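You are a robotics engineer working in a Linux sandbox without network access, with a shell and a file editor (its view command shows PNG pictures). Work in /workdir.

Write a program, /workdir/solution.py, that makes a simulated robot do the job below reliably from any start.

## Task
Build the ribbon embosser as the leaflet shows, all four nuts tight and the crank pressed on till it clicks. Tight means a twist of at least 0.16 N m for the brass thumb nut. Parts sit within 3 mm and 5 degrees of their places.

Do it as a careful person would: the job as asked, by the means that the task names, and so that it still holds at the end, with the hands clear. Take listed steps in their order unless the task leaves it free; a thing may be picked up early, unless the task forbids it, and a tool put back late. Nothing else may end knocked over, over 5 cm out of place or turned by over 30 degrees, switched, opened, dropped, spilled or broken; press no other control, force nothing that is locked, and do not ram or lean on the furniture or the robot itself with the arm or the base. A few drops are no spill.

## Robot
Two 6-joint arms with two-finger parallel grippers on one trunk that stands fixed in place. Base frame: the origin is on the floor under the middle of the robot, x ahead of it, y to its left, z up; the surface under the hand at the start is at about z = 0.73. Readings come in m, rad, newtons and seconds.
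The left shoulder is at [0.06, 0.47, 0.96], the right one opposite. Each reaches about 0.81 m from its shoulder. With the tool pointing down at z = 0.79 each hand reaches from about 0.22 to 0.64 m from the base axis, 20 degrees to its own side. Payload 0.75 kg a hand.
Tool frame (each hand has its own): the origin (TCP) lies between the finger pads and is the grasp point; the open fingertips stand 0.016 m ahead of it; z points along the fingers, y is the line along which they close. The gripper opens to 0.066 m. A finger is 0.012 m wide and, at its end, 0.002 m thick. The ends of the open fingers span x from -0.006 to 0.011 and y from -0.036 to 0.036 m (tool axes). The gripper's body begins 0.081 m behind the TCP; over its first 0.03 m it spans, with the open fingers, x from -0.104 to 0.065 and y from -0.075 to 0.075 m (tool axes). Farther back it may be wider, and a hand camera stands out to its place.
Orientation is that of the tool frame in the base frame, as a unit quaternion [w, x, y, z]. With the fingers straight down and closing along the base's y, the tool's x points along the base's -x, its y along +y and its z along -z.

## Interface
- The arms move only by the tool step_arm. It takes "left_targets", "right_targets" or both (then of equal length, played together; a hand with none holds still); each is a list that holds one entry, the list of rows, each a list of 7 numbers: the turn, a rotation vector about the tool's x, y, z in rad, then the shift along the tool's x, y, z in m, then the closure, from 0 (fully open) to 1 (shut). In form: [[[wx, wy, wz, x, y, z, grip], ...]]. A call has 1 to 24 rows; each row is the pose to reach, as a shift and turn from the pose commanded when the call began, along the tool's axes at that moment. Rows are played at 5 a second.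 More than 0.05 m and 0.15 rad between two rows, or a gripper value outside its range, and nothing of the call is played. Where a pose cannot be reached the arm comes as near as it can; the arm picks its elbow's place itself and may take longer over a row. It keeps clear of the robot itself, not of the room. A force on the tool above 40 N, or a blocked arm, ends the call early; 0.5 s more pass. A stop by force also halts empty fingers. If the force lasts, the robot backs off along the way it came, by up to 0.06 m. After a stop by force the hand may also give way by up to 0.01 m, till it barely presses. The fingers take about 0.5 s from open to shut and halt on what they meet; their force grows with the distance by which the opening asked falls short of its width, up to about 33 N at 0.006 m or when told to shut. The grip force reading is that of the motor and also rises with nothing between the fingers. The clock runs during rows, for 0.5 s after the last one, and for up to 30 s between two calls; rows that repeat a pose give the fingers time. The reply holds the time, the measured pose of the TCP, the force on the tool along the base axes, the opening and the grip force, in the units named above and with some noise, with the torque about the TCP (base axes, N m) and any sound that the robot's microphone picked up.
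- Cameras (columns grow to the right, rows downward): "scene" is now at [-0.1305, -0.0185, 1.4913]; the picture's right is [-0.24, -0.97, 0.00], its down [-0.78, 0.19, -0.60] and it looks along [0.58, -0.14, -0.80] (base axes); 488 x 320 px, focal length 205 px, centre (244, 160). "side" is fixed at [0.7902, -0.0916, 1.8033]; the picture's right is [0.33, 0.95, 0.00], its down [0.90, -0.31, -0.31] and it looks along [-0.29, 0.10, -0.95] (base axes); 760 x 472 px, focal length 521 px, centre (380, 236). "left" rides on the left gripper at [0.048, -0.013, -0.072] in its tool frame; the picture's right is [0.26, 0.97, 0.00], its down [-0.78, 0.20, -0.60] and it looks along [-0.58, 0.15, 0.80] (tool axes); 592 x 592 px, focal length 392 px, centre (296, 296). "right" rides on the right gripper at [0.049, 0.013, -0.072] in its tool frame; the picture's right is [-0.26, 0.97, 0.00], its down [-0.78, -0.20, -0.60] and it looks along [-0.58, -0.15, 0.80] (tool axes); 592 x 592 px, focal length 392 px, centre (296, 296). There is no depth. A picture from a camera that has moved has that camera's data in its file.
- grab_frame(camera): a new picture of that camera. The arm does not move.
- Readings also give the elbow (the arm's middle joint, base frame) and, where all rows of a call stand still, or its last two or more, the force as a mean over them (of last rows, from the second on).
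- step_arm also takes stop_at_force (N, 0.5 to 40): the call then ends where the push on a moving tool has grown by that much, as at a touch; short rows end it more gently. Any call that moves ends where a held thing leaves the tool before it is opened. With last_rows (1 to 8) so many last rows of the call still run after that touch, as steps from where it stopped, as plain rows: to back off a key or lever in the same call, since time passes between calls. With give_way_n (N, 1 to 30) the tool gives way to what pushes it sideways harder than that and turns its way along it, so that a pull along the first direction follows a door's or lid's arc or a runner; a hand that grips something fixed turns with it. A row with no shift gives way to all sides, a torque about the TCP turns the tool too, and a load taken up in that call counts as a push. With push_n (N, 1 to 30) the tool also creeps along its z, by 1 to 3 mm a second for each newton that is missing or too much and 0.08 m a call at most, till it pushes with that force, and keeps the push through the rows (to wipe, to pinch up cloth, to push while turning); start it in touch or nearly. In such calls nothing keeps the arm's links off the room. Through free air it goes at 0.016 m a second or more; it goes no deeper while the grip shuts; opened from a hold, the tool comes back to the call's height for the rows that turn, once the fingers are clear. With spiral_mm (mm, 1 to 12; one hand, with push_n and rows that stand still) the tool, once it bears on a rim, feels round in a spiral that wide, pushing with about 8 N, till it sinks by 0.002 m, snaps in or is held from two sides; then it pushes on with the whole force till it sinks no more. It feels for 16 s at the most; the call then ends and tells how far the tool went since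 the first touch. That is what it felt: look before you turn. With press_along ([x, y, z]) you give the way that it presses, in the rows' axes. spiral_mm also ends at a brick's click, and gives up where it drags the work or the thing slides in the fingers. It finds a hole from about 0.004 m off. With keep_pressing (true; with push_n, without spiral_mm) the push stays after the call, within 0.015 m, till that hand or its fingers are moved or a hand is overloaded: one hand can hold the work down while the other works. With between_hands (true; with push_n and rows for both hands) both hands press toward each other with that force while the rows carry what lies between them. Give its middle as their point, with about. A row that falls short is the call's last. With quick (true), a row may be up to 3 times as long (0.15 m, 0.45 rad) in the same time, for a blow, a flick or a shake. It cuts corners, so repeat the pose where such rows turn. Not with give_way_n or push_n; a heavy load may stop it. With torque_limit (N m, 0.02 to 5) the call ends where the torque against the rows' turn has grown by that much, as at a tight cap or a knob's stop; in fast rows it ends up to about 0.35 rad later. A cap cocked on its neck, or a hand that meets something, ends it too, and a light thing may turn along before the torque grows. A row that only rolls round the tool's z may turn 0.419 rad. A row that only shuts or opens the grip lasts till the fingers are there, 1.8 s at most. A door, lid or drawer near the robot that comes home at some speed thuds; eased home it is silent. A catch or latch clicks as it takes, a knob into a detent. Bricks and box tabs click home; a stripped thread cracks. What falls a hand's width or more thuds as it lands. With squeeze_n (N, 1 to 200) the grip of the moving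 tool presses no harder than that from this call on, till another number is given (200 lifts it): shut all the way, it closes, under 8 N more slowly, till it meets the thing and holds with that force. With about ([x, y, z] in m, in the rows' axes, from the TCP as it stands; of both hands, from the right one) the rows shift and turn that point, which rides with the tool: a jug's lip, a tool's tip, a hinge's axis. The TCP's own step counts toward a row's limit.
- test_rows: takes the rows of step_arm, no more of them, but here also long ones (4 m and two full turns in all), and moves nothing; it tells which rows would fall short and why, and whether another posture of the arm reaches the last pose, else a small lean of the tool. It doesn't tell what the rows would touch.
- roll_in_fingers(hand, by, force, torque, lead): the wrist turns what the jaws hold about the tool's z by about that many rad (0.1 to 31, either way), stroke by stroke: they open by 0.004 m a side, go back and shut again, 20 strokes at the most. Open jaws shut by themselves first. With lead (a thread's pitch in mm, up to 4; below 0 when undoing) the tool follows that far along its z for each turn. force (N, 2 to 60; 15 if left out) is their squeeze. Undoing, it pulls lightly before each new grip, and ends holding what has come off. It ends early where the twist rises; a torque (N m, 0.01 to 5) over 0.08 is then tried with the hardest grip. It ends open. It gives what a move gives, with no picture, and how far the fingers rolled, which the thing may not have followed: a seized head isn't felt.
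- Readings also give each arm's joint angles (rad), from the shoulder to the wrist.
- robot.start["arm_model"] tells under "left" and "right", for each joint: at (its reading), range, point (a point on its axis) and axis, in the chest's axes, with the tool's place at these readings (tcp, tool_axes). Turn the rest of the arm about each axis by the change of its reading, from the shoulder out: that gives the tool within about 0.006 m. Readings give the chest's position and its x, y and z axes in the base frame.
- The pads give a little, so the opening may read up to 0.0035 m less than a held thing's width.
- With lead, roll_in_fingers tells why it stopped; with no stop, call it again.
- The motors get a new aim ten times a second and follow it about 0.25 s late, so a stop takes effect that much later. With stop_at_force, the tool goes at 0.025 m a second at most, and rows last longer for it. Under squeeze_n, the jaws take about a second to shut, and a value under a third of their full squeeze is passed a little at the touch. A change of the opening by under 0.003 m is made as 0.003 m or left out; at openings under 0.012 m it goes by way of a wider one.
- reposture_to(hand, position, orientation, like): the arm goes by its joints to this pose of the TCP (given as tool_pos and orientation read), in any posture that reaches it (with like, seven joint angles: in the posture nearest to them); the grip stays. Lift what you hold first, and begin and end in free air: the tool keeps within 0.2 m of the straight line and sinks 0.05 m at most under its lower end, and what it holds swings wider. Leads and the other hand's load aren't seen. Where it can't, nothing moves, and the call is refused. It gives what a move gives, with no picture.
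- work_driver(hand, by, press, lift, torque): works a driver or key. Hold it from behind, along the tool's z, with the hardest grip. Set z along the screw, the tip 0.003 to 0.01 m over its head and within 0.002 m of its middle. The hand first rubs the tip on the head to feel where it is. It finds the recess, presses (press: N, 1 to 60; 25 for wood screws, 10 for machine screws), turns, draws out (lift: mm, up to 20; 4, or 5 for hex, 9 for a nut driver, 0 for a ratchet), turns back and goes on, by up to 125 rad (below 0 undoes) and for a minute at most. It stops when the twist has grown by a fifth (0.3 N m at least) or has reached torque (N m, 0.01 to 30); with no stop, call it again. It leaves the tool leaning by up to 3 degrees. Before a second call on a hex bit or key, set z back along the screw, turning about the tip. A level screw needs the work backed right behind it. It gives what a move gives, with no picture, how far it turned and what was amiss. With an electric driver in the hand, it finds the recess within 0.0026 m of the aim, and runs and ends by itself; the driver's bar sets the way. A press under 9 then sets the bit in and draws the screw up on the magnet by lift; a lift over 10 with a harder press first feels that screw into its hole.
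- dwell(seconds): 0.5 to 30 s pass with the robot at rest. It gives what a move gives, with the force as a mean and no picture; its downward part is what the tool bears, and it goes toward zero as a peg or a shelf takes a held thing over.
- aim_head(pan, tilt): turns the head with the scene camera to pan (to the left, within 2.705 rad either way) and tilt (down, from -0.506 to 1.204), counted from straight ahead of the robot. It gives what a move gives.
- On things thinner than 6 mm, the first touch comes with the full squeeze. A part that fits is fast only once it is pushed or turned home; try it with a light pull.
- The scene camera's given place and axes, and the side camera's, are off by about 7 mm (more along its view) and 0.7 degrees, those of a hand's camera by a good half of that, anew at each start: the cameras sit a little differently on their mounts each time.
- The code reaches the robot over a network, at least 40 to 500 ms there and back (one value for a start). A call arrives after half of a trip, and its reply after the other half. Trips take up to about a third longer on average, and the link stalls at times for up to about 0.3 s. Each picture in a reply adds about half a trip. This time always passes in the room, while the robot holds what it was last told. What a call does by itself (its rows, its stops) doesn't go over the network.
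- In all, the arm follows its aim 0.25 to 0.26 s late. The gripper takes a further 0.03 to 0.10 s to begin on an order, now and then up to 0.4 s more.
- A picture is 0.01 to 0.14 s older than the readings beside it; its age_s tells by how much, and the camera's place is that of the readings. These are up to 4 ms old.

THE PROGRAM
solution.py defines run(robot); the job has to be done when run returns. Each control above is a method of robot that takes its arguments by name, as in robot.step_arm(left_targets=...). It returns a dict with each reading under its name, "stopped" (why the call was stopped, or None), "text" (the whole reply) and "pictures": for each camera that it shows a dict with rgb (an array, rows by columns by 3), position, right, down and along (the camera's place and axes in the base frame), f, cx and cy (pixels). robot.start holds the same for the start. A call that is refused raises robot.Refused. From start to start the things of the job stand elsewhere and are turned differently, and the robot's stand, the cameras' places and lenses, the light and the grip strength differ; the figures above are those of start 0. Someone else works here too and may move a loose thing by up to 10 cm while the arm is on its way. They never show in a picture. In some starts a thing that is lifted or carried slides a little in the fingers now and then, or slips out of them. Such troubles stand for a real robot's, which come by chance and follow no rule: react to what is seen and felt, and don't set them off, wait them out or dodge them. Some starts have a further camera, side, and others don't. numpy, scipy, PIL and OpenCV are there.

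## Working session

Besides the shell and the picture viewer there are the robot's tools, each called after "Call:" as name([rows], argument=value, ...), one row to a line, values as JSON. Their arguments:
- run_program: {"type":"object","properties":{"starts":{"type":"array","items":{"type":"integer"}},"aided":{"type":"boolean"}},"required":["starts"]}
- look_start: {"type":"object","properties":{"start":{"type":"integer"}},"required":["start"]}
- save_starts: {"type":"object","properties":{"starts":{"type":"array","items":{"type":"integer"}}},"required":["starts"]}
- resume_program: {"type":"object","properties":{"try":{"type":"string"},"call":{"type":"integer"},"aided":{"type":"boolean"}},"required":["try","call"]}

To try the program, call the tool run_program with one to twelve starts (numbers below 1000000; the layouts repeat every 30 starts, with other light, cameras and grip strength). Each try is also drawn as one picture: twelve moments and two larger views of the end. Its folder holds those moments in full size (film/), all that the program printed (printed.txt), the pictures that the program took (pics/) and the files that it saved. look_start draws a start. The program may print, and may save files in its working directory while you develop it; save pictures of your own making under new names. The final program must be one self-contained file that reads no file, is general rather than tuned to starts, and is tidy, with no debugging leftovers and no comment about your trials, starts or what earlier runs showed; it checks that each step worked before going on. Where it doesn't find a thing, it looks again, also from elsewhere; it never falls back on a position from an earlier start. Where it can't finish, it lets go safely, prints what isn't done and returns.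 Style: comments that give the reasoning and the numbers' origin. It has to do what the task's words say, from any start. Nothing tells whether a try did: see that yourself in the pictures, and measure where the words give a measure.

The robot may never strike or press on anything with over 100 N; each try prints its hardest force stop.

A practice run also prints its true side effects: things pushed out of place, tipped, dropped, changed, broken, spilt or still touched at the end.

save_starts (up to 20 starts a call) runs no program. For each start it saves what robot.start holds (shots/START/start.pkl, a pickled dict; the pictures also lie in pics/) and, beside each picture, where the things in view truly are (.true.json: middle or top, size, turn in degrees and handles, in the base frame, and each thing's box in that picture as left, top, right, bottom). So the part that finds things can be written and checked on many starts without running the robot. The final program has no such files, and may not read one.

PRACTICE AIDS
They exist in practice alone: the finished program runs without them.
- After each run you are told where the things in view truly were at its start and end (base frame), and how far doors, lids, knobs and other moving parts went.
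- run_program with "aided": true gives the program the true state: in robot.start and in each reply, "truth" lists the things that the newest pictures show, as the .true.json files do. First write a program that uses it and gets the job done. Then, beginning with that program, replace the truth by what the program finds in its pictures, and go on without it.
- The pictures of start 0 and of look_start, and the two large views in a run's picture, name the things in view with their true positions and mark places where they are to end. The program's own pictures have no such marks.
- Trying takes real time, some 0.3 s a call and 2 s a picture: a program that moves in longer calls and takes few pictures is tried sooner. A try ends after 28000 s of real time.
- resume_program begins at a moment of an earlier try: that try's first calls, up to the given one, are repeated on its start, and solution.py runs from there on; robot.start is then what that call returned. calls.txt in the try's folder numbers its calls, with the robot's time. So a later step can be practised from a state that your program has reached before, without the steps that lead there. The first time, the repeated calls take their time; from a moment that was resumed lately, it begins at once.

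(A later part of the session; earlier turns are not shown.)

```bash
cd /workdir; cat src/g_room.py src/h_bench.py
```

```text
# ---------------------------------------------------------------- obstacles and routes

class Relief:
    """The height of everything, on a millimetre grid, grown by each of several margins.

    What the calibration leaves of the arms' errors makes the table seem to slope by up to a degree,
    which over the mat is more than the fingertips' room. So the grid is kept with that slope taken out.
    """

    MARGINS = (1, 5, 12, 20)
    CORNER, SHAPE = np.array([-0.1, -0.8]), (1600, 1100)
    DECK_FRONT, DECK_TOP = 0.2, 0.835       # the robot's own deck, as the scene and side cameras show it

    def __init__(self, frame, solids):
        self.centre, self.slope, self.floor = frame[:2, 3], -frame[:2, 2], apply(frame, TABLE_TOP * MM * Z)[2]
        height = np.full(self.SHAPE, self.floor / MM, np.float32)
        height[:, :int((self.DECK_FRONT - self.CORNER[0]) / MM)] = self.DECK_TOP / MM
        triangles = np.concatenate([np.zeros((0, 3, 3))] + [apply(T, s.triangles) for s, T in solids])
        triangles = triangles[np.cross(triangles[:, 1] - triangles[:, 0], triangles[:, 2] - triangles[:, 0])[:, 2] > 1e-9]
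        tops = (triangles[..., 2] - self.rise(triangles)).max(1) / MM
        cells = ((triangles[..., :2] - self.CORNER) / MM * 8).round().astype(np.int32)
        for k in np.argsort(tops):
            cv2.fillConvexPoly(height, cells[k], float(tops[k]), shift=3)
        self.height = height
        self.grown = [cv2.dilate(height, np.ones((2 * m + 1, 2 * m + 1))) + m for m in self.MARGINS]

    def rise(self, points):
        return (points[..., 0] - self.centre[0]) * self.slope[0] + (points[..., 1] - self.centre[1]) * self.slope[1]

    def at(self, points, heights=None):
        cells = np.clip((points[..., :2] - self.CORNER) / MM + 0.5, 0, np.array(self.SHAPE[::-1]) - 1).astype(np.int32)
        heights = self.height if heights is None else heights
        return heights.take(cells[..., 1] * self.SHAPE[1] + cells[..., 0]) * MM + self.rise(points)

    def room(self, tools, points, level):
        """For each tool pose, the least height of the points over the relief grown by that level's margin."""
        points = apply(tools, points)
        return (points[..., 2] - self.at(points, self.grown[level])).min(-1)

    def clear(self, tools, points, level):
        """Which poses keep these points clear by that level's margin, and the hand's body by the next."""
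        return (self.room(tools, points, level) > 0) & (self.room(tools, BODY_POINTS, level + 1) > 0)


CRUISE = 40 * MM        # over the table: above the pegs of the mat's cradles, which the relief lacks


def route(arm, relief, goal, points):
    """Three legs that lead to the goal: out of the near things, across, and in again.

    The ways out draw back along the fingers or rise straight up, and then raise the whole arm at
    the shoulder, which is never out of reach. points are the fingers and what they hold.
    """
    def clear(path, level):
        tools = arm.tool(arm.divided(path, (4 + 5 * level) * MM, 0.03 + 0.03 * level)[1:])
        return relief.clear(tools, points, level).all() and (level < 2 or apply(tools, points)[..., 2].min() > relief.floor + CRUISE)

    def ways_out(q, needs_must=False):
        ways = []
        for back, rise in ((0, 0), (0.03, 0), (0.07, 0), (0, 0.04), (0, 0.08), (0.02, 0.05)):
            drawn = arm.joints(pose(rise * Z) @ arm.tool(q) @ pose(-back * Z))
            if back + rise and (np.abs(drawn - q).max() > 1 or strain(drawn) == np.inf):
                continue
            for lift in (0, 0.06, 0.14, 0.25, 0.4, 0.6):
                path = [q, drawn, drawn - [0, lift, 0, 0, 0, 0]]
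                if clear(path[-1:] * 2, 2):
                    if clear(path, 0):
                        ways.append((back + rise + 0.6 * lift + (0 if clear(path, 1) else 0.3), path))
                    elif needs_must:    # a hand that is already hard by something leaves the way it came
                        ways.append((10 - 10 * (rise if arm.held else back) + lift, path))
        return ways

    for (_, out), (_, into) in sorted(itertools.product(ways_out(arm.q, True), ways_out(goal)), key=lambda w: w[0][0] + w[1][0]):
        if clear([out[-1], into[-1]], 2):
            return (out[1:], 2 * SLOW), (into[-1:], FAST), (into[-2::-1], 1.5 * SLOW)
    raise Trouble("no free way for the %s arm" % arm.side)


# ---------------------------------------------------------------- the bench: what is known, and looking

DOWN = pose(axes=np.diag([-1.0, 1.0, -1.0]))       # fingers straight down, the hand camera looking ahead
TABLE_HEIGHT = 0.73                                # from the task's description; the pictures refine it


class Thing:
    def __init__(self, kind, T):
        self.kind, self.pose = kind, T
        self.seat = None                                # once fitted: its pose in the frame
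        self.way_out = None                             # if it has stuck in its seat: the way into free air
        self.votes, self.views, self.guesses = 0.0, [], []      # what speaks for its being there
        self.setbacks = np.zeros(len(kind.grips))       # by grip: a cost for having failed

    @property
    def middle(self):
        return apply(self.pose, self.kind.middle)


class Bench:
    def __init__(self, robot):
        self.robot = robot
        self.arms = [Arm(robot, side) for side in ("left", "right")]
        self.frame = None
        self.things, self.busy_with = [], None
        self.dice = np.random.default_rng(0)
        self.sightings = []         # of the frame: (arm, joints, its pose in the camera, weights)
        self.frame_in_doubt = False

    # ------------------------------------------------------------ moving about

    def placed(self, without=()):
        """The solids of the parts that aren't in a hand, with their poses."""
        return [(t.kind.solid, t.pose if t.seat is None else self.frame @ t.seat) for t in self.things
                if t not in without and not any(arm.held and arm.held[0] is t for arm in self.arms)]

    def built(self):
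        return [(t.kind.solid, self.frame @ t.seat) for t in self.things if t.seat is not None]

    def relief(self, without=(), moving=None):
        """The obstacles, less some things; for an arm that is to move, the other hand is among them."""
        solids = [(FRAME, self.frame), (SURROUNDINGS, self.frame)] + self.placed(without)
        if moving and not self.is_parked(self.other(moving)):
            solids += self.other(moving).solids()
        return Relief(self.frame, solids)

    @staticmethod
    def sweep(arm):
        """Points on the fingers, as they are and as they are told to be, and on what they hold."""
        if arm.held:
            thing, in_hand = arm.held
            return np.r_[finger_points(arm.width), apply(in_hand, thing.kind.points)]
        return np.r_[finger_points(arm.width), finger_points(arm.opening)]

    @staticmethod
    def parking(arm):
        """High on its own side, where the other arm never comes."""
        return arm.joints(pose([0.31, 0.46 * arm.sign, 1.03]) @ DOWN)

    def other(self, arm):
        return self.arms[arm is self.arms[0]]

    def is_parked(self, arm):
        return np.abs(arm.q - self.parking(arm)).max() < 0.1

    def park(self, arm):
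        if not self.is_parked(arm):
            self.travel(arm, self.parking(arm), alone=False)

    def travel(self, arm, q, alone=True):
        if alone:
            self.park(self.other(arm))
        out, *onward = route(arm, self.relief(moving=None if alone else arm), q, self.sweep(arm))
        if arm.adrift:
            arm.follow(out, free=False)
            arm.reposture(arm.q + arm.lead(arm.q)[0])
            arm.follow(*onward)
        else:
            arm.follow(out, *onward)

    def viewpoint(self, arm, target, distance, elevation, heading, relief, shown=None):
        """A free posture from which the hand camera sees a point, about as asked.

        heading is the direction of view, counted from that in which the shoulder sees the point.
        If there are points to be shown, it matters more that the frame hides few of them.
        """
        bearing = arm.bearing(target)
        swivel, lean, roll, farther = np.array(list(itertools.product(
            np.arange(-3, 4) * 20 * DEG, np.arange(-1, 5) * 15 * DEG, np.arange(-5, 6) * 30 * DEG, (1, 1.25, 1.6)))).T
        tools = spins(2, bearing + swivel) @ spins(1, -lean) @ DOWN @ spins(2, roll)
        cameras = tools @ arm.mount
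        sight = cameras[:, :3, :3] @ unit(np.array([0, -0.2, 1]))       # just above the fingertips
        eyes = target - sight * (distance * farther)[:, None]
        tools[:, :3, 3] = eyes - cameras[:, :3, 3]
        q = arm.joints(tools)
        askew = np.angle(np.exp(1j * (np.arctan2(sight[:, 1], sight[:, 0]) - bearing - heading)))
        cost = (strain(q) + np.abs(np.arcsin(-sight[:, 2]) - elevation) / (20 * DEG) + 3 * (farther - 1)
                + np.abs(askew) * np.cos(elevation) / (20 * DEG) + 0.1 * np.abs(q - arm.q).sum(1))
        best, points = np.argsort(cost)[:min(500, np.isfinite(cost).sum())], self.sweep(arm)
        if shown is not None:
            walls = np.concatenate([apply(T, solid.triangles) for solid, T in [(FRAME, self.frame)] + self.built()])
            best = best[relief.clear(tools[best], points, 2)][:150]
            best = sorted(best, key=lambda k: cost[k] + 10 * hidden(shown - eyes[k], walls - eyes[k]).mean())
        for k in best:
            ray = np.linspace(target - 0.04 * sight[k], eyes[k], 80)
            if relief.clear(tools[k], points, 2) and (shown is not None or (ray[:, 2] > relief.at(ray)).all()):
                return q[k]
        raise Trouble("the %s hand has no place to look from" % arm.side)

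    def look_at(self, arm, target, distance, elevation, heading=0.0, alone=True, shown=None):
        arm.opening = FULL_OPENING
        relief = self.relief(moving=None if alone else arm)
        self.travel(arm, self.viewpoint(arm, target, distance, elevation, heading, relief, shown), alone)
        return arm.look()

    # ------------------------------------------------------------ the frame, and calibration

    def spot_frame(self):
        """Sets the frame roughly: it is the largest teal patch within reach that the head sees."""
        for pan, tilt in ((0, 0.9), (0.4, 0.9), (-0.4, 0.9), (0, 0.6)):
            self.robot.aim_head(pan=pan, tilt=tilt)
            view = View(self.robot.grab_frame(camera="scene")["pictures"]["scene"])
            r, g, b = np.moveaxis(cv2.blur(view.rgb, (3, 3)) + 5, 2, 0)
            teal = (np.minimum(g, b) > 1.35 * r) & (np.abs(np.log(b / g)) < 0.22)
            _, _, stats, centres = cv2.connectedComponentsWithStats(teal.astype(np.uint8))
            places = view.on_level(centres, TABLE_HEIGHT + 0.04)
            areas = stats[:, 4] * (np.linalg.norm(places - view.camera[:3, 3], axis=1) / view.f) ** 2
            areas[0] = 0
            areas[(np.abs(places[:, :2] - [0.5, 0]) > [0.25, 0.45]).any(1)] = 0
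            if areas.max() > 0.008:         # half of its base plate
                self.frame = pose([*places[areas.argmax(), :2], TABLE_HEIGHT - TABLE_TOP * MM])
                return
        raise Trouble("the frame is nowhere to be seen")

    def mount_camera(self, arm):
        """Finds where the camera sits on the hand, from the fingers at three openings."""
        prior = spread(np.eye(4), np.array([3, 3, 5.5]) * MM, 0.5 * DEG)
        usual, error, good = inv(from_twist(np.array(CAMERA_MOUNTS[arm.side]))), np.eye(4), 0
        for opening in (FULL_OPENING, 40 * MM, 14 * MM, FULL_OPENING, 50 * MM, 28 * MM):
            arm.grip(opening)
            view = arm.look()
            view.camera, view.free = np.eye(4), np.ones_like(view.free)
            solid = Solid.joined([(fingers(arm.width), usual)])
            fit = find(view, solid, error, prior, slack=6, worth=2000)
            if fit.score < 0.55:            # far off: try again from where that has led
                fit = find(view, solid, fit.pose, prior, slack=6, worth=2000)
            if fit.score > 0.48:
                error, prior, good = fit.pose, fit.information / (1 if good else 20), good + 1
                arm.mount = inv(error @ usual)
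            if good == 3:
                return
        raise Trouble("the %s hand's camera doesn't make out the fingers" % arm.side)

    def in_the_way(self, arm):
        """What hides parts of the frame from a hand's camera."""
        return self.built() + arm.solids()[2:] + ([] if self.is_parked(self.other(arm)) else self.other(arm).solids()[1:])

    def frame_as_seen(self, arm, view, place):
        """The frame's pose as a picture has it, which takes out what error the calibration leaves near that place."""
        middle = pose(place)
        prior = spread(self.frame @ middle, np.array([1.5, 1.5, 0.6]) * MM, 0.1 * DEG)
        fit = find(view, Solid.joined([(FRAME, inv(middle))]), self.frame @ middle, prior, self.in_the_way(arm), slack=3)
        seen = fit.score > 0.3 and fit.count > 100
        self.frame_in_doubt |= not seen or apart(fit.pose, self.frame @ middle)[0] > 2.5 * MM
        return fit.pose @ inv(middle) if seen else self.frame

    def sight_frame(self, arm, view, shift=2.5 * MM, angle=0.6 * DEG, guesses=None):
        """Notes the frame's pose in a picture, for calibrating. False if it isn't made out."""
        guesses = [self.frame] if guesses is None else guesses
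        prior = spread(self.frame, shift, angle)
        if len(guesses) > 1:
            guesses = sorted(guesses, key=lambda T: -scan(view, FRAME, T, prior, slack=8, draws=4000)[0])[:3]
        fit = max((find(view, FRAME, T, prior, self.in_the_way(arm), worth=200) for T in guesses), key=lambda fit: fit.score)
        if fit.score < 0.4 or fit.count < 120:
            return False
        # Beside the fit's own error, encoder steps and play put the hand 0.5 mm and 0.12 degrees off.
        hand = inv(fit.pose) @ arm.pose
        carry = np.block([[hand[:3, :3], np.zeros((3, 3))], [np.cross(hand[:3, 3], hand[:3, :3].T).T, hand[:3, :3]]])
        noise = np.linalg.inv(fit.information) + (carry * np.repeat([0.12 * DEG, 0.5 * MM], 3) ** 2) @ carry.T
        self.sightings.append((arm, view.q, inv(view.camera) @ fit.pose, np.linalg.inv(np.linalg.cholesky(noise))))
        return True

    def calibrate(self):
        """Fits the arms' errors and the frame's pose to all sightings of the frame.

        The sizes expected of the errors: a degree or so in the arm's joints and several in the
        wrist's; the frame stands level on the mat.
        """
        level = pose([*self.frame[:2, 3], TABLE_HEIGHT - TABLE_TOP * MM])
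        sizes = np.r_[np.tile(np.r_[np.array([1.2, 0.8, 0.8, 3, 2, 5, 0.3, 0.3, 0.3]) * DEG, [0.6 * MM] * 3], 2),
                      0.1 * DEG, 0.1 * DEG, 1.0, 0.05, 0.05, 2 * MM]

        def residuals(x):
            parts, errors = [x], x * sizes
            for k, arm in enumerate(self.arms):
                own = [s[1:] for s in self.sightings if s[0] is arm]
                if own:
                    q, seen, weights = (np.array(column) for column in zip(*own))
                    off = inv(level @ from_twist(errors[24:])) @ arm.tool(q, errors[12 * k:12 * k + 12]) @ arm.mount @ seen
                    twists = np.c_[Rotation.from_matrix(off[:, :3, :3]).as_rotvec(), off[:, :3, 3]]
                    parts.append((weights @ twists[..., None]).ravel())
            return np.concatenate(parts)

        start = np.r_[self.arms[0].errors, self.arms[1].errors, to_twist(inv(level) @ self.frame)] / sizes
        errors = least_squares(residuals, start, loss="soft_l1", f_scale=2.5, ftol=1e-4).x * sizes
        self.arms[0].errors, self.arms[1].errors = errors[:12], errors[12:24]
        self.frame = level @ from_twist(errors[24:])

    def get_bearings(self, arm):
        """Calibrates one arm on the frame.

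        The first looks are taken with the fingers about upright: then the large error in the
        wrist's roll only turns and shifts the frame on the table, which a search can cover.
        """
        seen = 0
        for distance, elevation, heading in ((0.36, 63, 0), (0.3, 63, 25), (0.3, 45, -30), (0.2, 35, 30), (0.27, 80, 0),
                                             (0.36, 50, 15), (0.3, 55, -15), (0.25, 45, 0)):
            found = False
            with contextlib.suppress(Trouble):
                view = self.look_at(arm, apply(self.frame, 0.08 * Z), distance, elevation * DEG, heading * DEG)
                if seen:
                    found = self.sight_frame(arm, view, (8 if seen < 3 else 3) * MM, (1.5 if seen < 3 else 0.8) * DEG)
                else:
                    self.mount_camera(arm)
                    arm.grip(FULL_OPENING)
                    found = self.sight_frame(arm, arm.look(), np.array([20, 20, 4]) * MM, np.array([0.7, 0.7, 2]) * DEG,
                                             self.frame @ spins(2, np.arange(-90, 90, 5) * DEG))
            if found:
                seen += 1
                self.calibrate()
            if seen == 5:
                return
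        raise Trouble("the %s hand's camera doesn't make out the frame" % arm.side)

    def get_ready(self):
        for arm in self.arms:
            arm.reposture(self.parking(arm))
        self.spot_frame()
        for arm in self.arms:
            self.get_bearings(arm)
```

```bash
cd /workdir; ls -t dev/tail_*; grep -l "def begin" dev/*; for f in dev/tail_a.py dev/tail_f.py dev/tail_c.py; do echo "== $f"; cat $f; done; cat dev/util.py dev/smoke.py dev/ed.py
```

```text
dev/tail_s.py
dev/tail_y.py
dev/tail_z.py
dev/tail_f.py
dev/tail_x.py
dev/tail_e.py
dev/tail_b.py
dev/tail_c.py
dev/tail_a.py
dev/tail_b.py
== dev/tail_a.py

def run(robot):
    b=_B[0]=Bench(Counting(robot));t0=time.process_time()
    b.get_ready()
    log('frame',to_twist(b.frame)*[57.3,57.3,57.3,1e3,1e3,1e3],'cpu',time.process_time()-t0)
    for a in b.arms: log(a.errors*np.r_[[57.3]*9,[1e3]*3])
    for a,P in zip(b.arms,([(-120,110),(-110,300),(50,290)],[(-120,-110),(-110,-320),(70,-290)])):
        for p in P:
            v=b.look_at(a,apply(b.frame,np.r_[p,0]*MM),0.27,70*DEG);log('SURVEY');b.sight_frame(a,v)
    b.calibrate()
    log('frame',to_twist(b.frame)*[57.3,57.3,57.3,1e3,1e3,1e3],'cpu',time.process_time()-t0)
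    for a in b.arms: log(a.errors*np.r_[[57.3]*9,[1e3]*3])
    rng=np.random.default_rng(0)
    for a in b.arms:
        n=0
        while n<4:
            T=b.frame@pose([rng.uniform(-.1,0),a.sign*rng.uniform(.06,.2),0.2])@turn(-rng.uniform(0.2,0.8)*Y)@DOWN
            if not strain(a.joints(T))<1 or not strain(a.joints(pose(-0.03*Z)@T))<1: continue
            n+=1;b.travel(a,a.joints(T));E=[a.miss()]
            for d in (10,15,18): a.follow((a.line(pose(-d*MM*Z)@T),GENTLE*1.5));E.append(a.miss())
            G=a.tool(a.aim)[:3,3]
            for i in range(2): a.nudge(G-a.pose[:3,3],Z);E.append(G-a.pose[:3,3])
            a.follow((a.line(pose(G-6*MM*Z,a.pose[:3,:3])),GENTLE),free=False);E.append(a.miss())
            log('SERVO',*[e*1e3 for e in E])
== dev/tail_f.py
def attempt(b,seat):
    try: b.fill(seat);log('DONE',seat.name,'t %.0f'%b.robot.last['clock']);return True
    except Trouble as e:
        print('FAILED',e);log('FAILED',seat.name)
        with contextlib.suppress(Trouble,b.robot.Refused): b.empty_hands()
        b.busy_with=None
    finally: save(b,'job')
def run(robot):
    b,resumed=begin(robot,Builder)
    b.get_ready();log('READY',b.frame[:3,3]*1e3,*(a.errors[:6]/DEG for a in b.arms));b.survey();save(b,'surveyed')
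    fails=0
    for seat in SEATS:
        if not attempt(b,seat):
            fails+=1
            break
    b.empty_hands()
== dev/tail_c.py
def run(robot):
    b,resumed=begin(robot,Handler)
    if not resumed:
        from_truth(b,robot.start['truth']);things=b.things;b.things=[]
        b.get_ready();b.things=things
        log('frame',to_twist(b.frame)*[57.3,57.3,57.3,1e3,1e3,1e3])
        for a in b.arms: log(a.errors*np.r_[[57.3]*9,[1e3]*3])
    try:
        for k,seat in enumerate(SEATS[:12]):
            if any(t.seat is not None and np.linalg.norm(apply(t.seat,t.kind.middle)-apply(seat.pose,seat.kind.middle))<0.004 for t in b.things): continue
            save(b,'s%d'%k);b.fit_part(seat)
        save(b,'s12')
    except Trouble as e: print('TROUBLE',e);log('TROUBLE',e)
import glob,pickle,sys,os,json,time
G={}
def load(upto='z'):
    src=''.join(open(f).read() for f in sorted(glob.glob('/workdir/src/*.py')) if os.path.basename(f)[0]<=upto)
    open('/tmp/sol_dev_%s.py'%upto,'w').write(src)
    exec(compile(src,'/tmp/sol_dev_%s.py'%upto,'exec'),G)
    return {k:v for k,v in G.items() if not k.startswith('__')}
import numpy as np, cv2
np.set_printoptions(precision=2,suppress=True,linewidth=170)
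def overlay(view,items,sc=2,crop=None,size=None,gamma=0.7,others=(),flip=False):
    """items: (solid,T); crop 'auto' centres on the first"""
    im=(255*(view.rgb[...,::-1]/255.)**gamma).astype(np.uint8)
    x0=y0=0
    if crop is not None:
        if isinstance(crop,str):
            uv=view.pixel(G['apply'](items[0][1],items[0][0].corners));c=(uv.min(0)+uv.max(0))/2;h=int(min(300,max(uv.max(0)-uv.min(0))*0.65+6))
            c=np.clip(c,0,591);crop=(int(c[0])-h,int(c[1])-h,int(c[0])+h,int(c[1])+h)
        x0,y0,x1,y1=crop
        im=cv2.copyMakeBorder(im,400,400,400,400,cv2.BORDER_CONSTANT)[y0+400:y1+400,x0+400:x1+400]
    if size: sc=size/im.shape[0]
    im=cv2.resize(im,(size,size) if size else None,fx=sc,fy=sc,interpolation=cv2.INTER_CUBIC)
    cols=[(0,255,255),(255,0,255),(0,255,0),(255,255,0),(0,0,255)]
    for k,(s,T) in enumerate(items):
        p,_=view.edges(s,T,others,pitch=max(1.5,6/sc))
        if len(p):
            for u in view.pixel(G['apply'](T,p)):
                cv2.circle(im,(int(((u[0]-x0+.5)*sc-.5)*8),int(((u[1]-y0+.5)*sc-.5)*8)),6,cols[k%5],-1,cv2.LINE_AA,3)
    return np.ascontiguousarray(im[::-1,::-1]) if flip else im
def label(im,t):
    for k,l in enumerate(str(t).split('\n')): cv2.putText(im,l,(3,14+14*k),0,0.45,(0,0,0),3);cv2.putText(im,l,(3,14+14*k),0,0.45,(255,255,255),1)
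    return im
def grid(T,cols,out='/tmp/a.png'):
    T=list(T)
    while len(T)%cols:T.append(T[0]*0)
    cv2.imwrite(out,np.vstack([np.hstack(T[k:k+cols]) for k in range(0,len(T),cols)]))
def shots(run): return pickle.load(open(glob.glob('/workdir/runs/%s*/shots.pkl'%run)[0],'rb'))
def loadview(run,call):
    """View + state dumped by hooks at that call"""
    import glob
    from PIL import Image
    d=glob.glob('/workdir/runs/%s*'%run)[0] if not run.startswith('/') else run
    v=pickle.load(open('%s/view%04d.pkl'%(d,call),'rb'))
    if 'pic' in v: pic=dict(v['pic'],rgb=cv2.imdecode(v['pic']['rgb'],1))
    else:
        best=None
        for f in glob.glob('%s/pics/*_%s.json'%(d,v['side'])):
            if 'true' in f: continue
            k=int(os.path.basename(f).split('_')[0])
            if True:
                j=json.load(open(f));e=np.linalg.norm(np.array(j['position'])-v['given'][:3,3])+1e-6*abs(k-call)
                if best is None or e<best[0]: best=e,f,j
        pic=dict(best[2],rgb=np.array(Image.open(best[1][:-4]+'png').convert('RGB')))
    view=G['View'](pic);view.camera=v['camera'];view.q=v['q'];view.hand=(G['fingers'](v['width']),v['tool'])
    view.free=1.0-cv2.dilate(view.cover(*view.hand),np.ones((7,7))).astype(np.float32)
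    st=v['state'];view.d=v;view.frame=st['frame']
    view.things=[dict(t,kind=G[t['kind']]) for t in st['things']]
    a=st['arms'][v['side']=='right'];view.arm=a
    view.held=None if not a['held'] else (view.things[a['held'][0]]['kind'],v['tool']@a['held'][1])
    return view
def built(view):
    return G['Solid'].joined([(G['FRAME'],np.eye(4))]+[(t['kind'].solid,t['seat']) for t in view.things if t['seat'] is not None])
# runs solution.py's run() up to the first robot call
import runpy,os,sys,traceback
os.makedirs('/tmp/smoke',exist_ok=True);os.chdir('/tmp/smoke')
class Done(BaseException): pass
class R:
    start=__import__('pickle').load(open('/workdir/shots/24/start.pkl','rb'));Refused=KeyError
    def __getattr__(s,n):
        def f(**k): raise Done(n)
        return f
try: runpy.run_path('/workdir/solution.py')['run'](R())
except Done as e: print('smoke ok',e)
def sub(f,a,b):
    f='/workdir/src/'+f if not f.startswith(('/','dev')) else f
    s=open(f).read(); assert s.count(a)==1,(f,a,s.count(a)); open(f,'w').write(s.replace(a,b))
```

```bash
cd /workdir; sed -n 1,95p src/e_kit.py; cat src/d_hand.py; grep -h -v "done$" runs/04[2-6]*/printed.txt | grep -v "is built" | sed 's/^ *[0-9]* s, //; s/stopped in row [0-9]*//; s/(the readings.*//; s/; the commanded.*//; s/far \|near \|left \|right //g' | sort | uniq -c | sort -rn | head -50
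```

```text
# ---------------------------------------------------------------- the kit
# Sizes in mm, fitted to close pictures. Every part's own axes are those of the frame when it is in
# its seat: x along the ribbon's way, y along the rollers, z up.

POST_Y, POST_TOP, STUD_X, STUD_TOP, SLOT_FLOOR = 62.0, 107.8, 24.0, 131.1, 24.9
BASE_TOP, SOCKET_X, SOCKET_FLOOR, SOCKET_TOP = 10.7, 46.1, 12.6, 24.1
MAT_TOP, TABLE_TOP = -0.6, -9.6         # in the frame's own coordinates
MAT = (-210, 320, -319, 319)            # its least and greatest x and y
NEAR_CRADLE = pose(np.array([-7, 211.5, 16.2]) * MM)      # four pegs on the mat, between which the black roller comes


def frame_pieces():
    yield block(65.3, 81.6, 0, BASE_TOP, bevel=1.5)
    for j in (-1, 1):
        yield block(10, 8, BASE_TOP, SLOT_FLOOR, (0, j * POST_Y))
        yield skin([[(j * SOCKET_X + a * x, b * y, z) for a, b in ((1, 1), (-1, 1), (-1, -1), (1, -1))]
                    for x, y, z in ((10.7, 16.2, BASE_TOP), (16, 20.1, BASE_TOP),
                                    (16, 20.1, SOCKET_TOP), (10.7, 16.2, SOCKET_TOP))], closed=True)
        for i in (-1, 1):
            yield block(10.95, 8, BASE_TOP, POST_TOP, (i * 20.95, j * POST_Y), bevel=2)
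            yield turned([(0, POST_TOP), (2.85, POST_TOP), (2.85, STUD_TOP - 1.5), (1.65, STUD_TOP), (0, STUD_TOP)],
                         (i * STUD_X, j * POST_Y), sides=12)


def bearing_pieces(height, upper_groove, lower_groove):
    """A block between two flanges that straddle the posts, with half-round grooves for the shafts."""
    a = np.linspace(np.pi, 0, 9)
    depth = np.r_[0, 5.4 * np.sin(a), 0]
    return [slab(np.r_[-half, 5.4 * np.cos(a), half], depth * lower_groove, height - depth * upper_groove, y0, y1)
            for half, y0, y1 in ((14, -11.7, -8.66), (9.5, -8.66, 8.66), (14, 8.66, 11.7))]


def tube(bore, radius, height, sunk=1.2):
    """A ring, its bore countersunk at both ends."""
    return turned([(bore + sunk, 0), (radius, 0), (radius, height), (bore + sunk, height), (bore, height - sunk), (bore, sunk)])


def roller_piece(right_end):
    return along_y(turned([(0, -right_end), (4.95, -right_end), (4.95, -47), (9, -47), (9, -34.8), (16.8, -34.8),
                           (16.8, 34.8), (9, 34.8), (9, 47), (4.95, 47), (4.95, 76.5), (0, 76.5)]))


def crank_pieces():
    """Hub, arm and handle; the bore opens to +y and the arm points along x."""
    a = np.linspace(0, np.pi / 2, 7)
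    half = 10.7 * np.r_[np.sin(a), np.cos(a)]
    return [along_y(tube(5, 11, 18.3)), slab(np.r_[-10.7 * np.cos(a), 42 + 10.7 * np.sin(a)], -half, half, -5.4, 0),
            along_y(turned([(0, -39), (8.5, -39), (11, -36.5), (11, -6.4), (0, -6.4)])) + [42, 0, 0]]


def pinches(tips, closing, width, ahead, degrees, bite=0.0, cost=0.0, firm=True):
    """Grips as (tool pose, width, cost, firm), with the fingertips bite mm beyond a point.

    The fingers point along ahead, turned round the closing line by each of the angles. A grip that
    isn't firm will do to move a part, but not to seat it.
    """
    for angle, y in itertools.product(degrees, (closing, -closing)):
        z = apply(turn(angle * DEG * closing), ahead)
        yield pose((np.array(tips) + bite * z) * MM, np.c_[np.cross(y, z), y, z]) @ pose(-TIP), width * MM, cost, firm


def table_grips():
    """A feed table is gripped by a rail, for the frame is in the way of any grip across it."""
    # From the side: one finger lies over the rail, its tip nearly on the plate, the other under the plate's edge.
    # The line between the rail's corners leans by 23 degrees; a grip that is pitched far beyond that rolls it over.
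    for pitch, x, angle in itertools.product(np.array([28, 34, 40]) * DEG, (-22, -11, 0, 11, 22),
                                             (-45, -30, -22, -19, -16, -13, -7, 0, 7, 13, 16, 19, 22, 30, 45)):
        ahead, closing = np.array([0, np.cos(pitch), -np.sin(pitch)]), np.array([0, np.sin(pitch), np.cos(pitch)])
        beyond = min(5.5 / np.sin(pitch + TAPER) - 4.9 * abs(np.sin(angle * DEG)), 8)     # past the rail's inner edge
        width = np.array([0, 4.6, 11]) @ closing
        if x * angle >= 0 or abs(x) < 20 or abs(angle) < 25:
            yield pinches(np.array([x, -31.4, 48.4]) - width / 2 * closing + beyond * ahead, closing, width, ahead, [angle],
                          cost=0.3 + abs(angle) / 80 + abs(x) / 60 + abs(pitch - 37 * DEG))
    # From above by the rail's two faces, or right across; and, for one that has tipped, by the plate or the foot.
    for x, angle in itertools.product((-15, 0, 15), range(-60, 61, 15)):
        yield pinches((x, 33.7, 43.2 + 4.9 * abs(np.sin(angle * DEG))), Y, 4.6, -Z, [angle], cost=0.8 + abs(angle) / 120, firm=False)
    yield pinches((0, 0, 40), X, 48, -Z, range(-75, 76, 15), 4, cost=0.2, firm=False)
    yield pinches((17, 0, 39.9), Z, 5, -X, range(-45, 46, 15), cost=0.6, firm=False)
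    yield pinches((0, 0, 15), X, 20, Z, range(-60, 61, 15), cost=0.4)
    yield pinches((0, 0, 15), Y, 30, Z, range(-75, 76, 15), cost=0.4)


def half_turns(axis, centre=(0, 0, 0)):
    return np.array([np.eye(4), turn(np.pi * axis, np.array(centre) * MM)])


def combined(first, second):
    return (first[:, None] @ second).reshape(-1, 4, 4)


class Kind:
    """A sort of part: its shape, the turns that leave it looking the same, how it rests and is gripped."""



# ---------------------------------------------------------------- the hand
# Sizes in mm in the tool frame, measured on the hand cameras' own pictures of the hands.

FULL_OPENING = 66 * MM
EMPTY = 0.6 * MM                        # shut fingers that read less than this hold nothing
TIP = np.array([3.2, 0, 16.1]) * MM     # middle of the line in which the shut fingertips meet
TAPER = 0.1                             # the inner faces draw apart towards the palm: only the tips pinch


def finger_pieces():
    """The finger on the +y side when shut: two struts that meet in the tip, a bulge and a foot."""
    def ring(x0, x1, z):
        back = 16.1 - z
        inner, outer = TAPER * back, 2.2 + 0.42 * min(back, 57.6)
        return [(x0, inner, z), (x1, inner, z), (x1, outer, z), (x0, outer, z)]

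    front, rear = (lambda z: 8.1 + 0.2 * (16.1 - z)), (lambda z: -1.7 - 0.363 * (16.1 - z))
    arc = np.linspace(-88, 88, 12) * DEG
    return [loft([ring(front(z) - 9.8, front(z), z) for z in (-41.5, 16.1)]),
            loft([ring(rear(z), rear(z) + 10, z) for z in (-63.5, -41.5, 16.1)]),
            loft([ring(13.9, 14.9 + 10.2 * np.cos(a), -48.5 + 10.2 * np.sin(a)) for a in arc]),
            loft([ring(-19, 17.8, z) for z in (-76.5, -55.3)])]


FINGERS = [Solid([piece * [1, side, 1] for piece in finger_pieces()]) for side in (1, -1)]


def fingers(opening):
    return Solid.joined([(finger, pose(side * opening / 2 * Y)) for finger, side in zip(FINGERS, (1, -1))])


def thinned(points, cell):
    """One point of each cube of that size."""
    return points[np.unique(np.floor(points / cell), axis=0, return_index=True)[1]]


def box_points(*ranges):
    """Points 12 mm or less apart on the faces of a box."""
    axes = [np.linspace(lo, hi, int(np.ceil((hi - lo) / 12)) + 1) for lo, hi in ranges]
    points = np.array(list(itertools.product(*axes)))
    return points[((points == points.min(0)) | (points == points.max(0))).any(1)] * MM


def finger_points(opening):
    """Points on both fingers, densest towards the tips, for keeping them clear of things."""
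    one = FINGER_POINTS + opening / 2 * Y
    return np.r_[one, one * [1, -1, 1]]


FINGER_POINTS = np.r_[thinned(FINGERS[0].points[FINGERS[0].points[:, 2] > 0], 3 * MM),
                      thinned(FINGERS[0].points[FINGERS[0].points[:, 2] <= 0], 7 * MM)]
# The cameras' poses in the tool frame (twists), the mean over many calibrations.
CAMERA_MOUNTS = {"left": (-0.54339, -0.41818, 1.264, 0.04828, -0.01286, -0.07364),
                 "right": (-0.44767, -0.58243, 1.75926, 0.04822, 0.01273, -0.07284)}
# Slide rail, motor, a depth camera, the wrist, and either hand's own camera with its bracket.
BODY_POINTS = np.concatenate([
    box_points((-17, 19), (-74, 74), (-95, -73)), box_points((-28, 17), (-22, 22), (-132, -95)),
    box_points((-106, -58), (-22, 22), (-132, -96)), box_points((-30, 30), (-30, 30), (-230, -140))[::2],
    *(apply(from_twist(np.array(mount)), box_points((-8, 8), (-8, 8), (-16, 0))) for mount in CAMERA_MOUNTS.values()),
    box_points((28, 42), (-14, 14), (-86, -78))])
BODY = Solid([block(86, 74, -132, -70, (-20, 0)), block(40, 40, -240, -132)], spacing=20)      # as the other hand shuns it
      8 nut: no thumb nut is to be had
      7 white bearing: no white lower bearing is to be had
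      6 crank: no crank is to be had
      5 crank: no free way for the arm
      4 white bearing: the white lower bearing is no longer where it was
      4 white bearing: the white bearing sticks on its way in
      4 feed table: the feed table doesn't go in
      4 feed table: the arm:  (hand): the held thing the tool
      4 feed table: no feed table is to be had
      3 white bearing: the white lower bearing sits too askew in the fingers
      3 nut: the thumb nut sits too askew in the fingers
      3 black bearing: the black middle bearing is no longer where it was
      2 feed table: the fingers didn't shut on the feed table as they should
      2 feed table: the feed table isn't seen in the fingers
      2 feed table: the feed table is no longer where it was
      2 Stopped, for the feed table can't be fitted. Not done: feed table, crank.
      2 Stopped, for the crank can't be fitted. Not done: crank.
      1 white bearing: the arm:  (hand): the force on the tool passed its limit at 40 N 
      1 solution.py:1367: RuntimeWarning: invalid value encountered in scalar subtract
      1 nut: the thumb nut is no longer where it was
      1 nut: the nut isn't seen on its stud
      1 nut: the arm:  (hand): the held thing the tool
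      1 feed table: the feed table isn't seen home
      1 feed table: the arm:  (hand): the force on the tool passed its limit at 44 N 
      1 feed table: the arm:  (hand): the force on the tool passed its limit at 40 N 
      1 feed table: a straight move would leave the arm's reach
      1 crank: the crank isn't seen on its shaft
      1 crank: the crank isn't seen in the fingers
      1 crank: the arm:  (hand): the held thing the tool
      1 bridge bar: the bridge bar is no longer where it was
      1 bridge bar: the arm:  (hand): the held thing the tool
      1 bridge bar: no bridge bar is to be had
      1 blue bearing: the fingers didn't shut on the blue upper bearing as they should
      1 black roller: the arm:  (hand): the held thing the tool
      1 black bearing: the black bearing sticks on its way in
      1 Stopped, for the white bearing can't be fitted. Not done: white bearing, black roller, black bearing, black bearing, brass roller, blue bearing, blue bearing, spring, spring, bridge bar, bridge bar, nut, nut, nut, nut, feed table, feed table, crank.
      1 Stopped, for the nut can't be fitted. Not done: nut, nut, feed table, feed table, crank.
      1 19 78
      1 19 75
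      1 18 131
      1   costs[key] += own.min() - before
```

```bash
cd /workdir; sed -n 1,40p dev/tail_b.py; echo ======; cat dev/tail_s.py dev/tail_y.py | head -70; for r in runs/04[2456]*; do echo "$r: $(grep -v 'done$' $r/printed.txt | grep 'feed table\|crank' | sed 's/stopped in row//; s/; the commanded.*//; s/(the readings.*//; s/the right arm: //; s/(right hand): //' | cut -c1-70 | tr '\n' '|' | cut -c1-330)"; done; df -h /workdir | tail -1; du -sh runs
```

```text
KT={'white lower bearing':WHITE,'black middle bearing':BLACK,'blue upper bearing':BLUE,'red buffer spring':SPRING,'bridge bar':BAR,'feed table':TRAY,'black plain roller':PLAIN,'brass pattern roller':BRASS,'brass thumb nut':NUT}
def from_truth(b,tr):
    c=[t for t in tr if t['name']=='black plain roller']
    for t in tr:
        k=KT.get(t['name'])
        if k is None: continue
        c=np.array(t['centre']);yaw=t['yaw']*DEG+(np.pi/2 if k in(WHITE,BLACK,BLUE,TRAY,BAR) else 0)
        T=pose(c) if k is PLAIN else pose(c+[0,.011,0]) if k is BRASS else pose([c[0],c[1],t['foot_top_z'][0]])@turn(yaw*Z)
        n=Thing(k,T)
        if all(np.linalg.norm(o.middle-n.middle)>0.012 for o in b.things): b.things.append(n)
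def save(b,name): pickle.dump(snapshot(b),open('state_%s_%d.pkl'%(name,CALLS[0]),'wb'));log('SAVED',name,CALLS[0])
def begin(robot,cls):
    c=Counting(robot)
    if 'left' in robot.start.get('pictures',{}) and 'right' in robot.start['pictures'] and robot.start.get('clock',9)<1:
        b=_B[0]=cls(c);return b,False
    c.start=pickle.load(open('/workdir/shots/24/start.pkl','rb'));b=_B[0]=cls(c)
    f=open('/workdir/dev/resume.txt').read().strip()
    restore(b,pickle.load(open(f,'rb')));CALLS[0]=int(f.split('_')[-1][:-4]);return b,True
======
def run(robot):
    b,resumed=begin(robot,Builder)
    b.get_ready();log('READY',b.frame[:3,3]*1e3,*(a.errors[:6]/DEG for a in b.arms));b.survey();save(b,'surveyed')
    print(len(b.things),CALLS[0])
def attempt(b,seat):
    try: b.fill(seat);log('DONE',seat.name,'t %.0f'%b.robot.last['clock']);return True
    except Trouble as e:
        print('FAILED',e);log('FAILED',seat.name)
        with contextlib.suppress(Trouble,b.robot.Refused): b.empty_hands()
        b.busy_with=None
    finally: save(b,'job')
def run(robot):
    global ATTEMPTS
    ATTEMPTS=3
    b,resumed=begin(robot,Builder)
    done=sum(t.seat is not None for t in b.things)
    for seat in SEATS[done:done+NSEATS]:
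        if not attempt(b,seat): break
    b.empty_hands()
NSEATS=3
runs/042_start361: Stopped, for the right white bearing can't be fitted. Not done: right |
runs/042_start372: 
runs/044_start391: 
runs/044_start393: Stopped, for the far right nut can't be fitted. Not done: far right nu|
runs/044_start398: 
runs/044_start399: 
runs/044_start400: 
runs/044_start404: 
runs/044_start408: 
runs/044_start411: 
runs/044_start413: 
runs/044_start418: 2744 s, crank:  4 the held thing left the tool|3052 s, crank: no crank is to be had|3460 s, crank: no crank is to be had|3813 s, crank: no crank is to be had|4154 s, crank: no crank is to be had|4517 s, crank: no crank is to be had|4910 s, crank: no crank is to be had|Stopped, for the crank can't be fitted. Not done: crank.|
runs/045_start423: 
runs/045_start424: 2231 s, far feed table: the far feed table doesn't go in|2373 s, near feed table: the feed table isn't seen in the fingers|2376 s, near feed table: the left arm:  7 (left hand): the force on th|2458 s, near feed table: the fingers didn't shut on the feed table as |2646 s, near feed table: the near feed table doesn't go in|2864 s
runs/045_start427: 
runs/045_start431: 
runs/045_start435: 
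runs/045_start436: 2005 s, far feed table:  5 the force on the tool passed its limit at 4|2045 s, near feed table:  7 the held thing left the tool|2312 s, near feed table: no feed table is to be had|2592 s, near feed table: no feed table is to be had|2628 s, near feed table: the near feed table isn't seen home|2905 s, near feed table: the feed tab
runs/045_start439: 
runs/045_start445: 2292 s, near feed table:  5 the held thing left the tool|2554 s, near feed table: a straight move would leave the left arm's re|
runs/045_start448: 
runs/045_start449: 2304 s, far feed table: the feed table isn't seen in the fingers|
runs/046_start450: 
runs/046_start452: 2171 s, far feed table: the far feed table doesn't go in|2310 s, near feed table:  11 the held thing left the tool|2363 s, near feed table:  14 the held thing left the tool|2490 s, crank: the crank isn't seen on its shaft|2582 s, crank: the crank isn't seen in the fingers|2583 s, crank: no free way for the right arm|2584 s, cran
/dev/vda        252G  3.5G   78G   5% /
1.9G	runs
```

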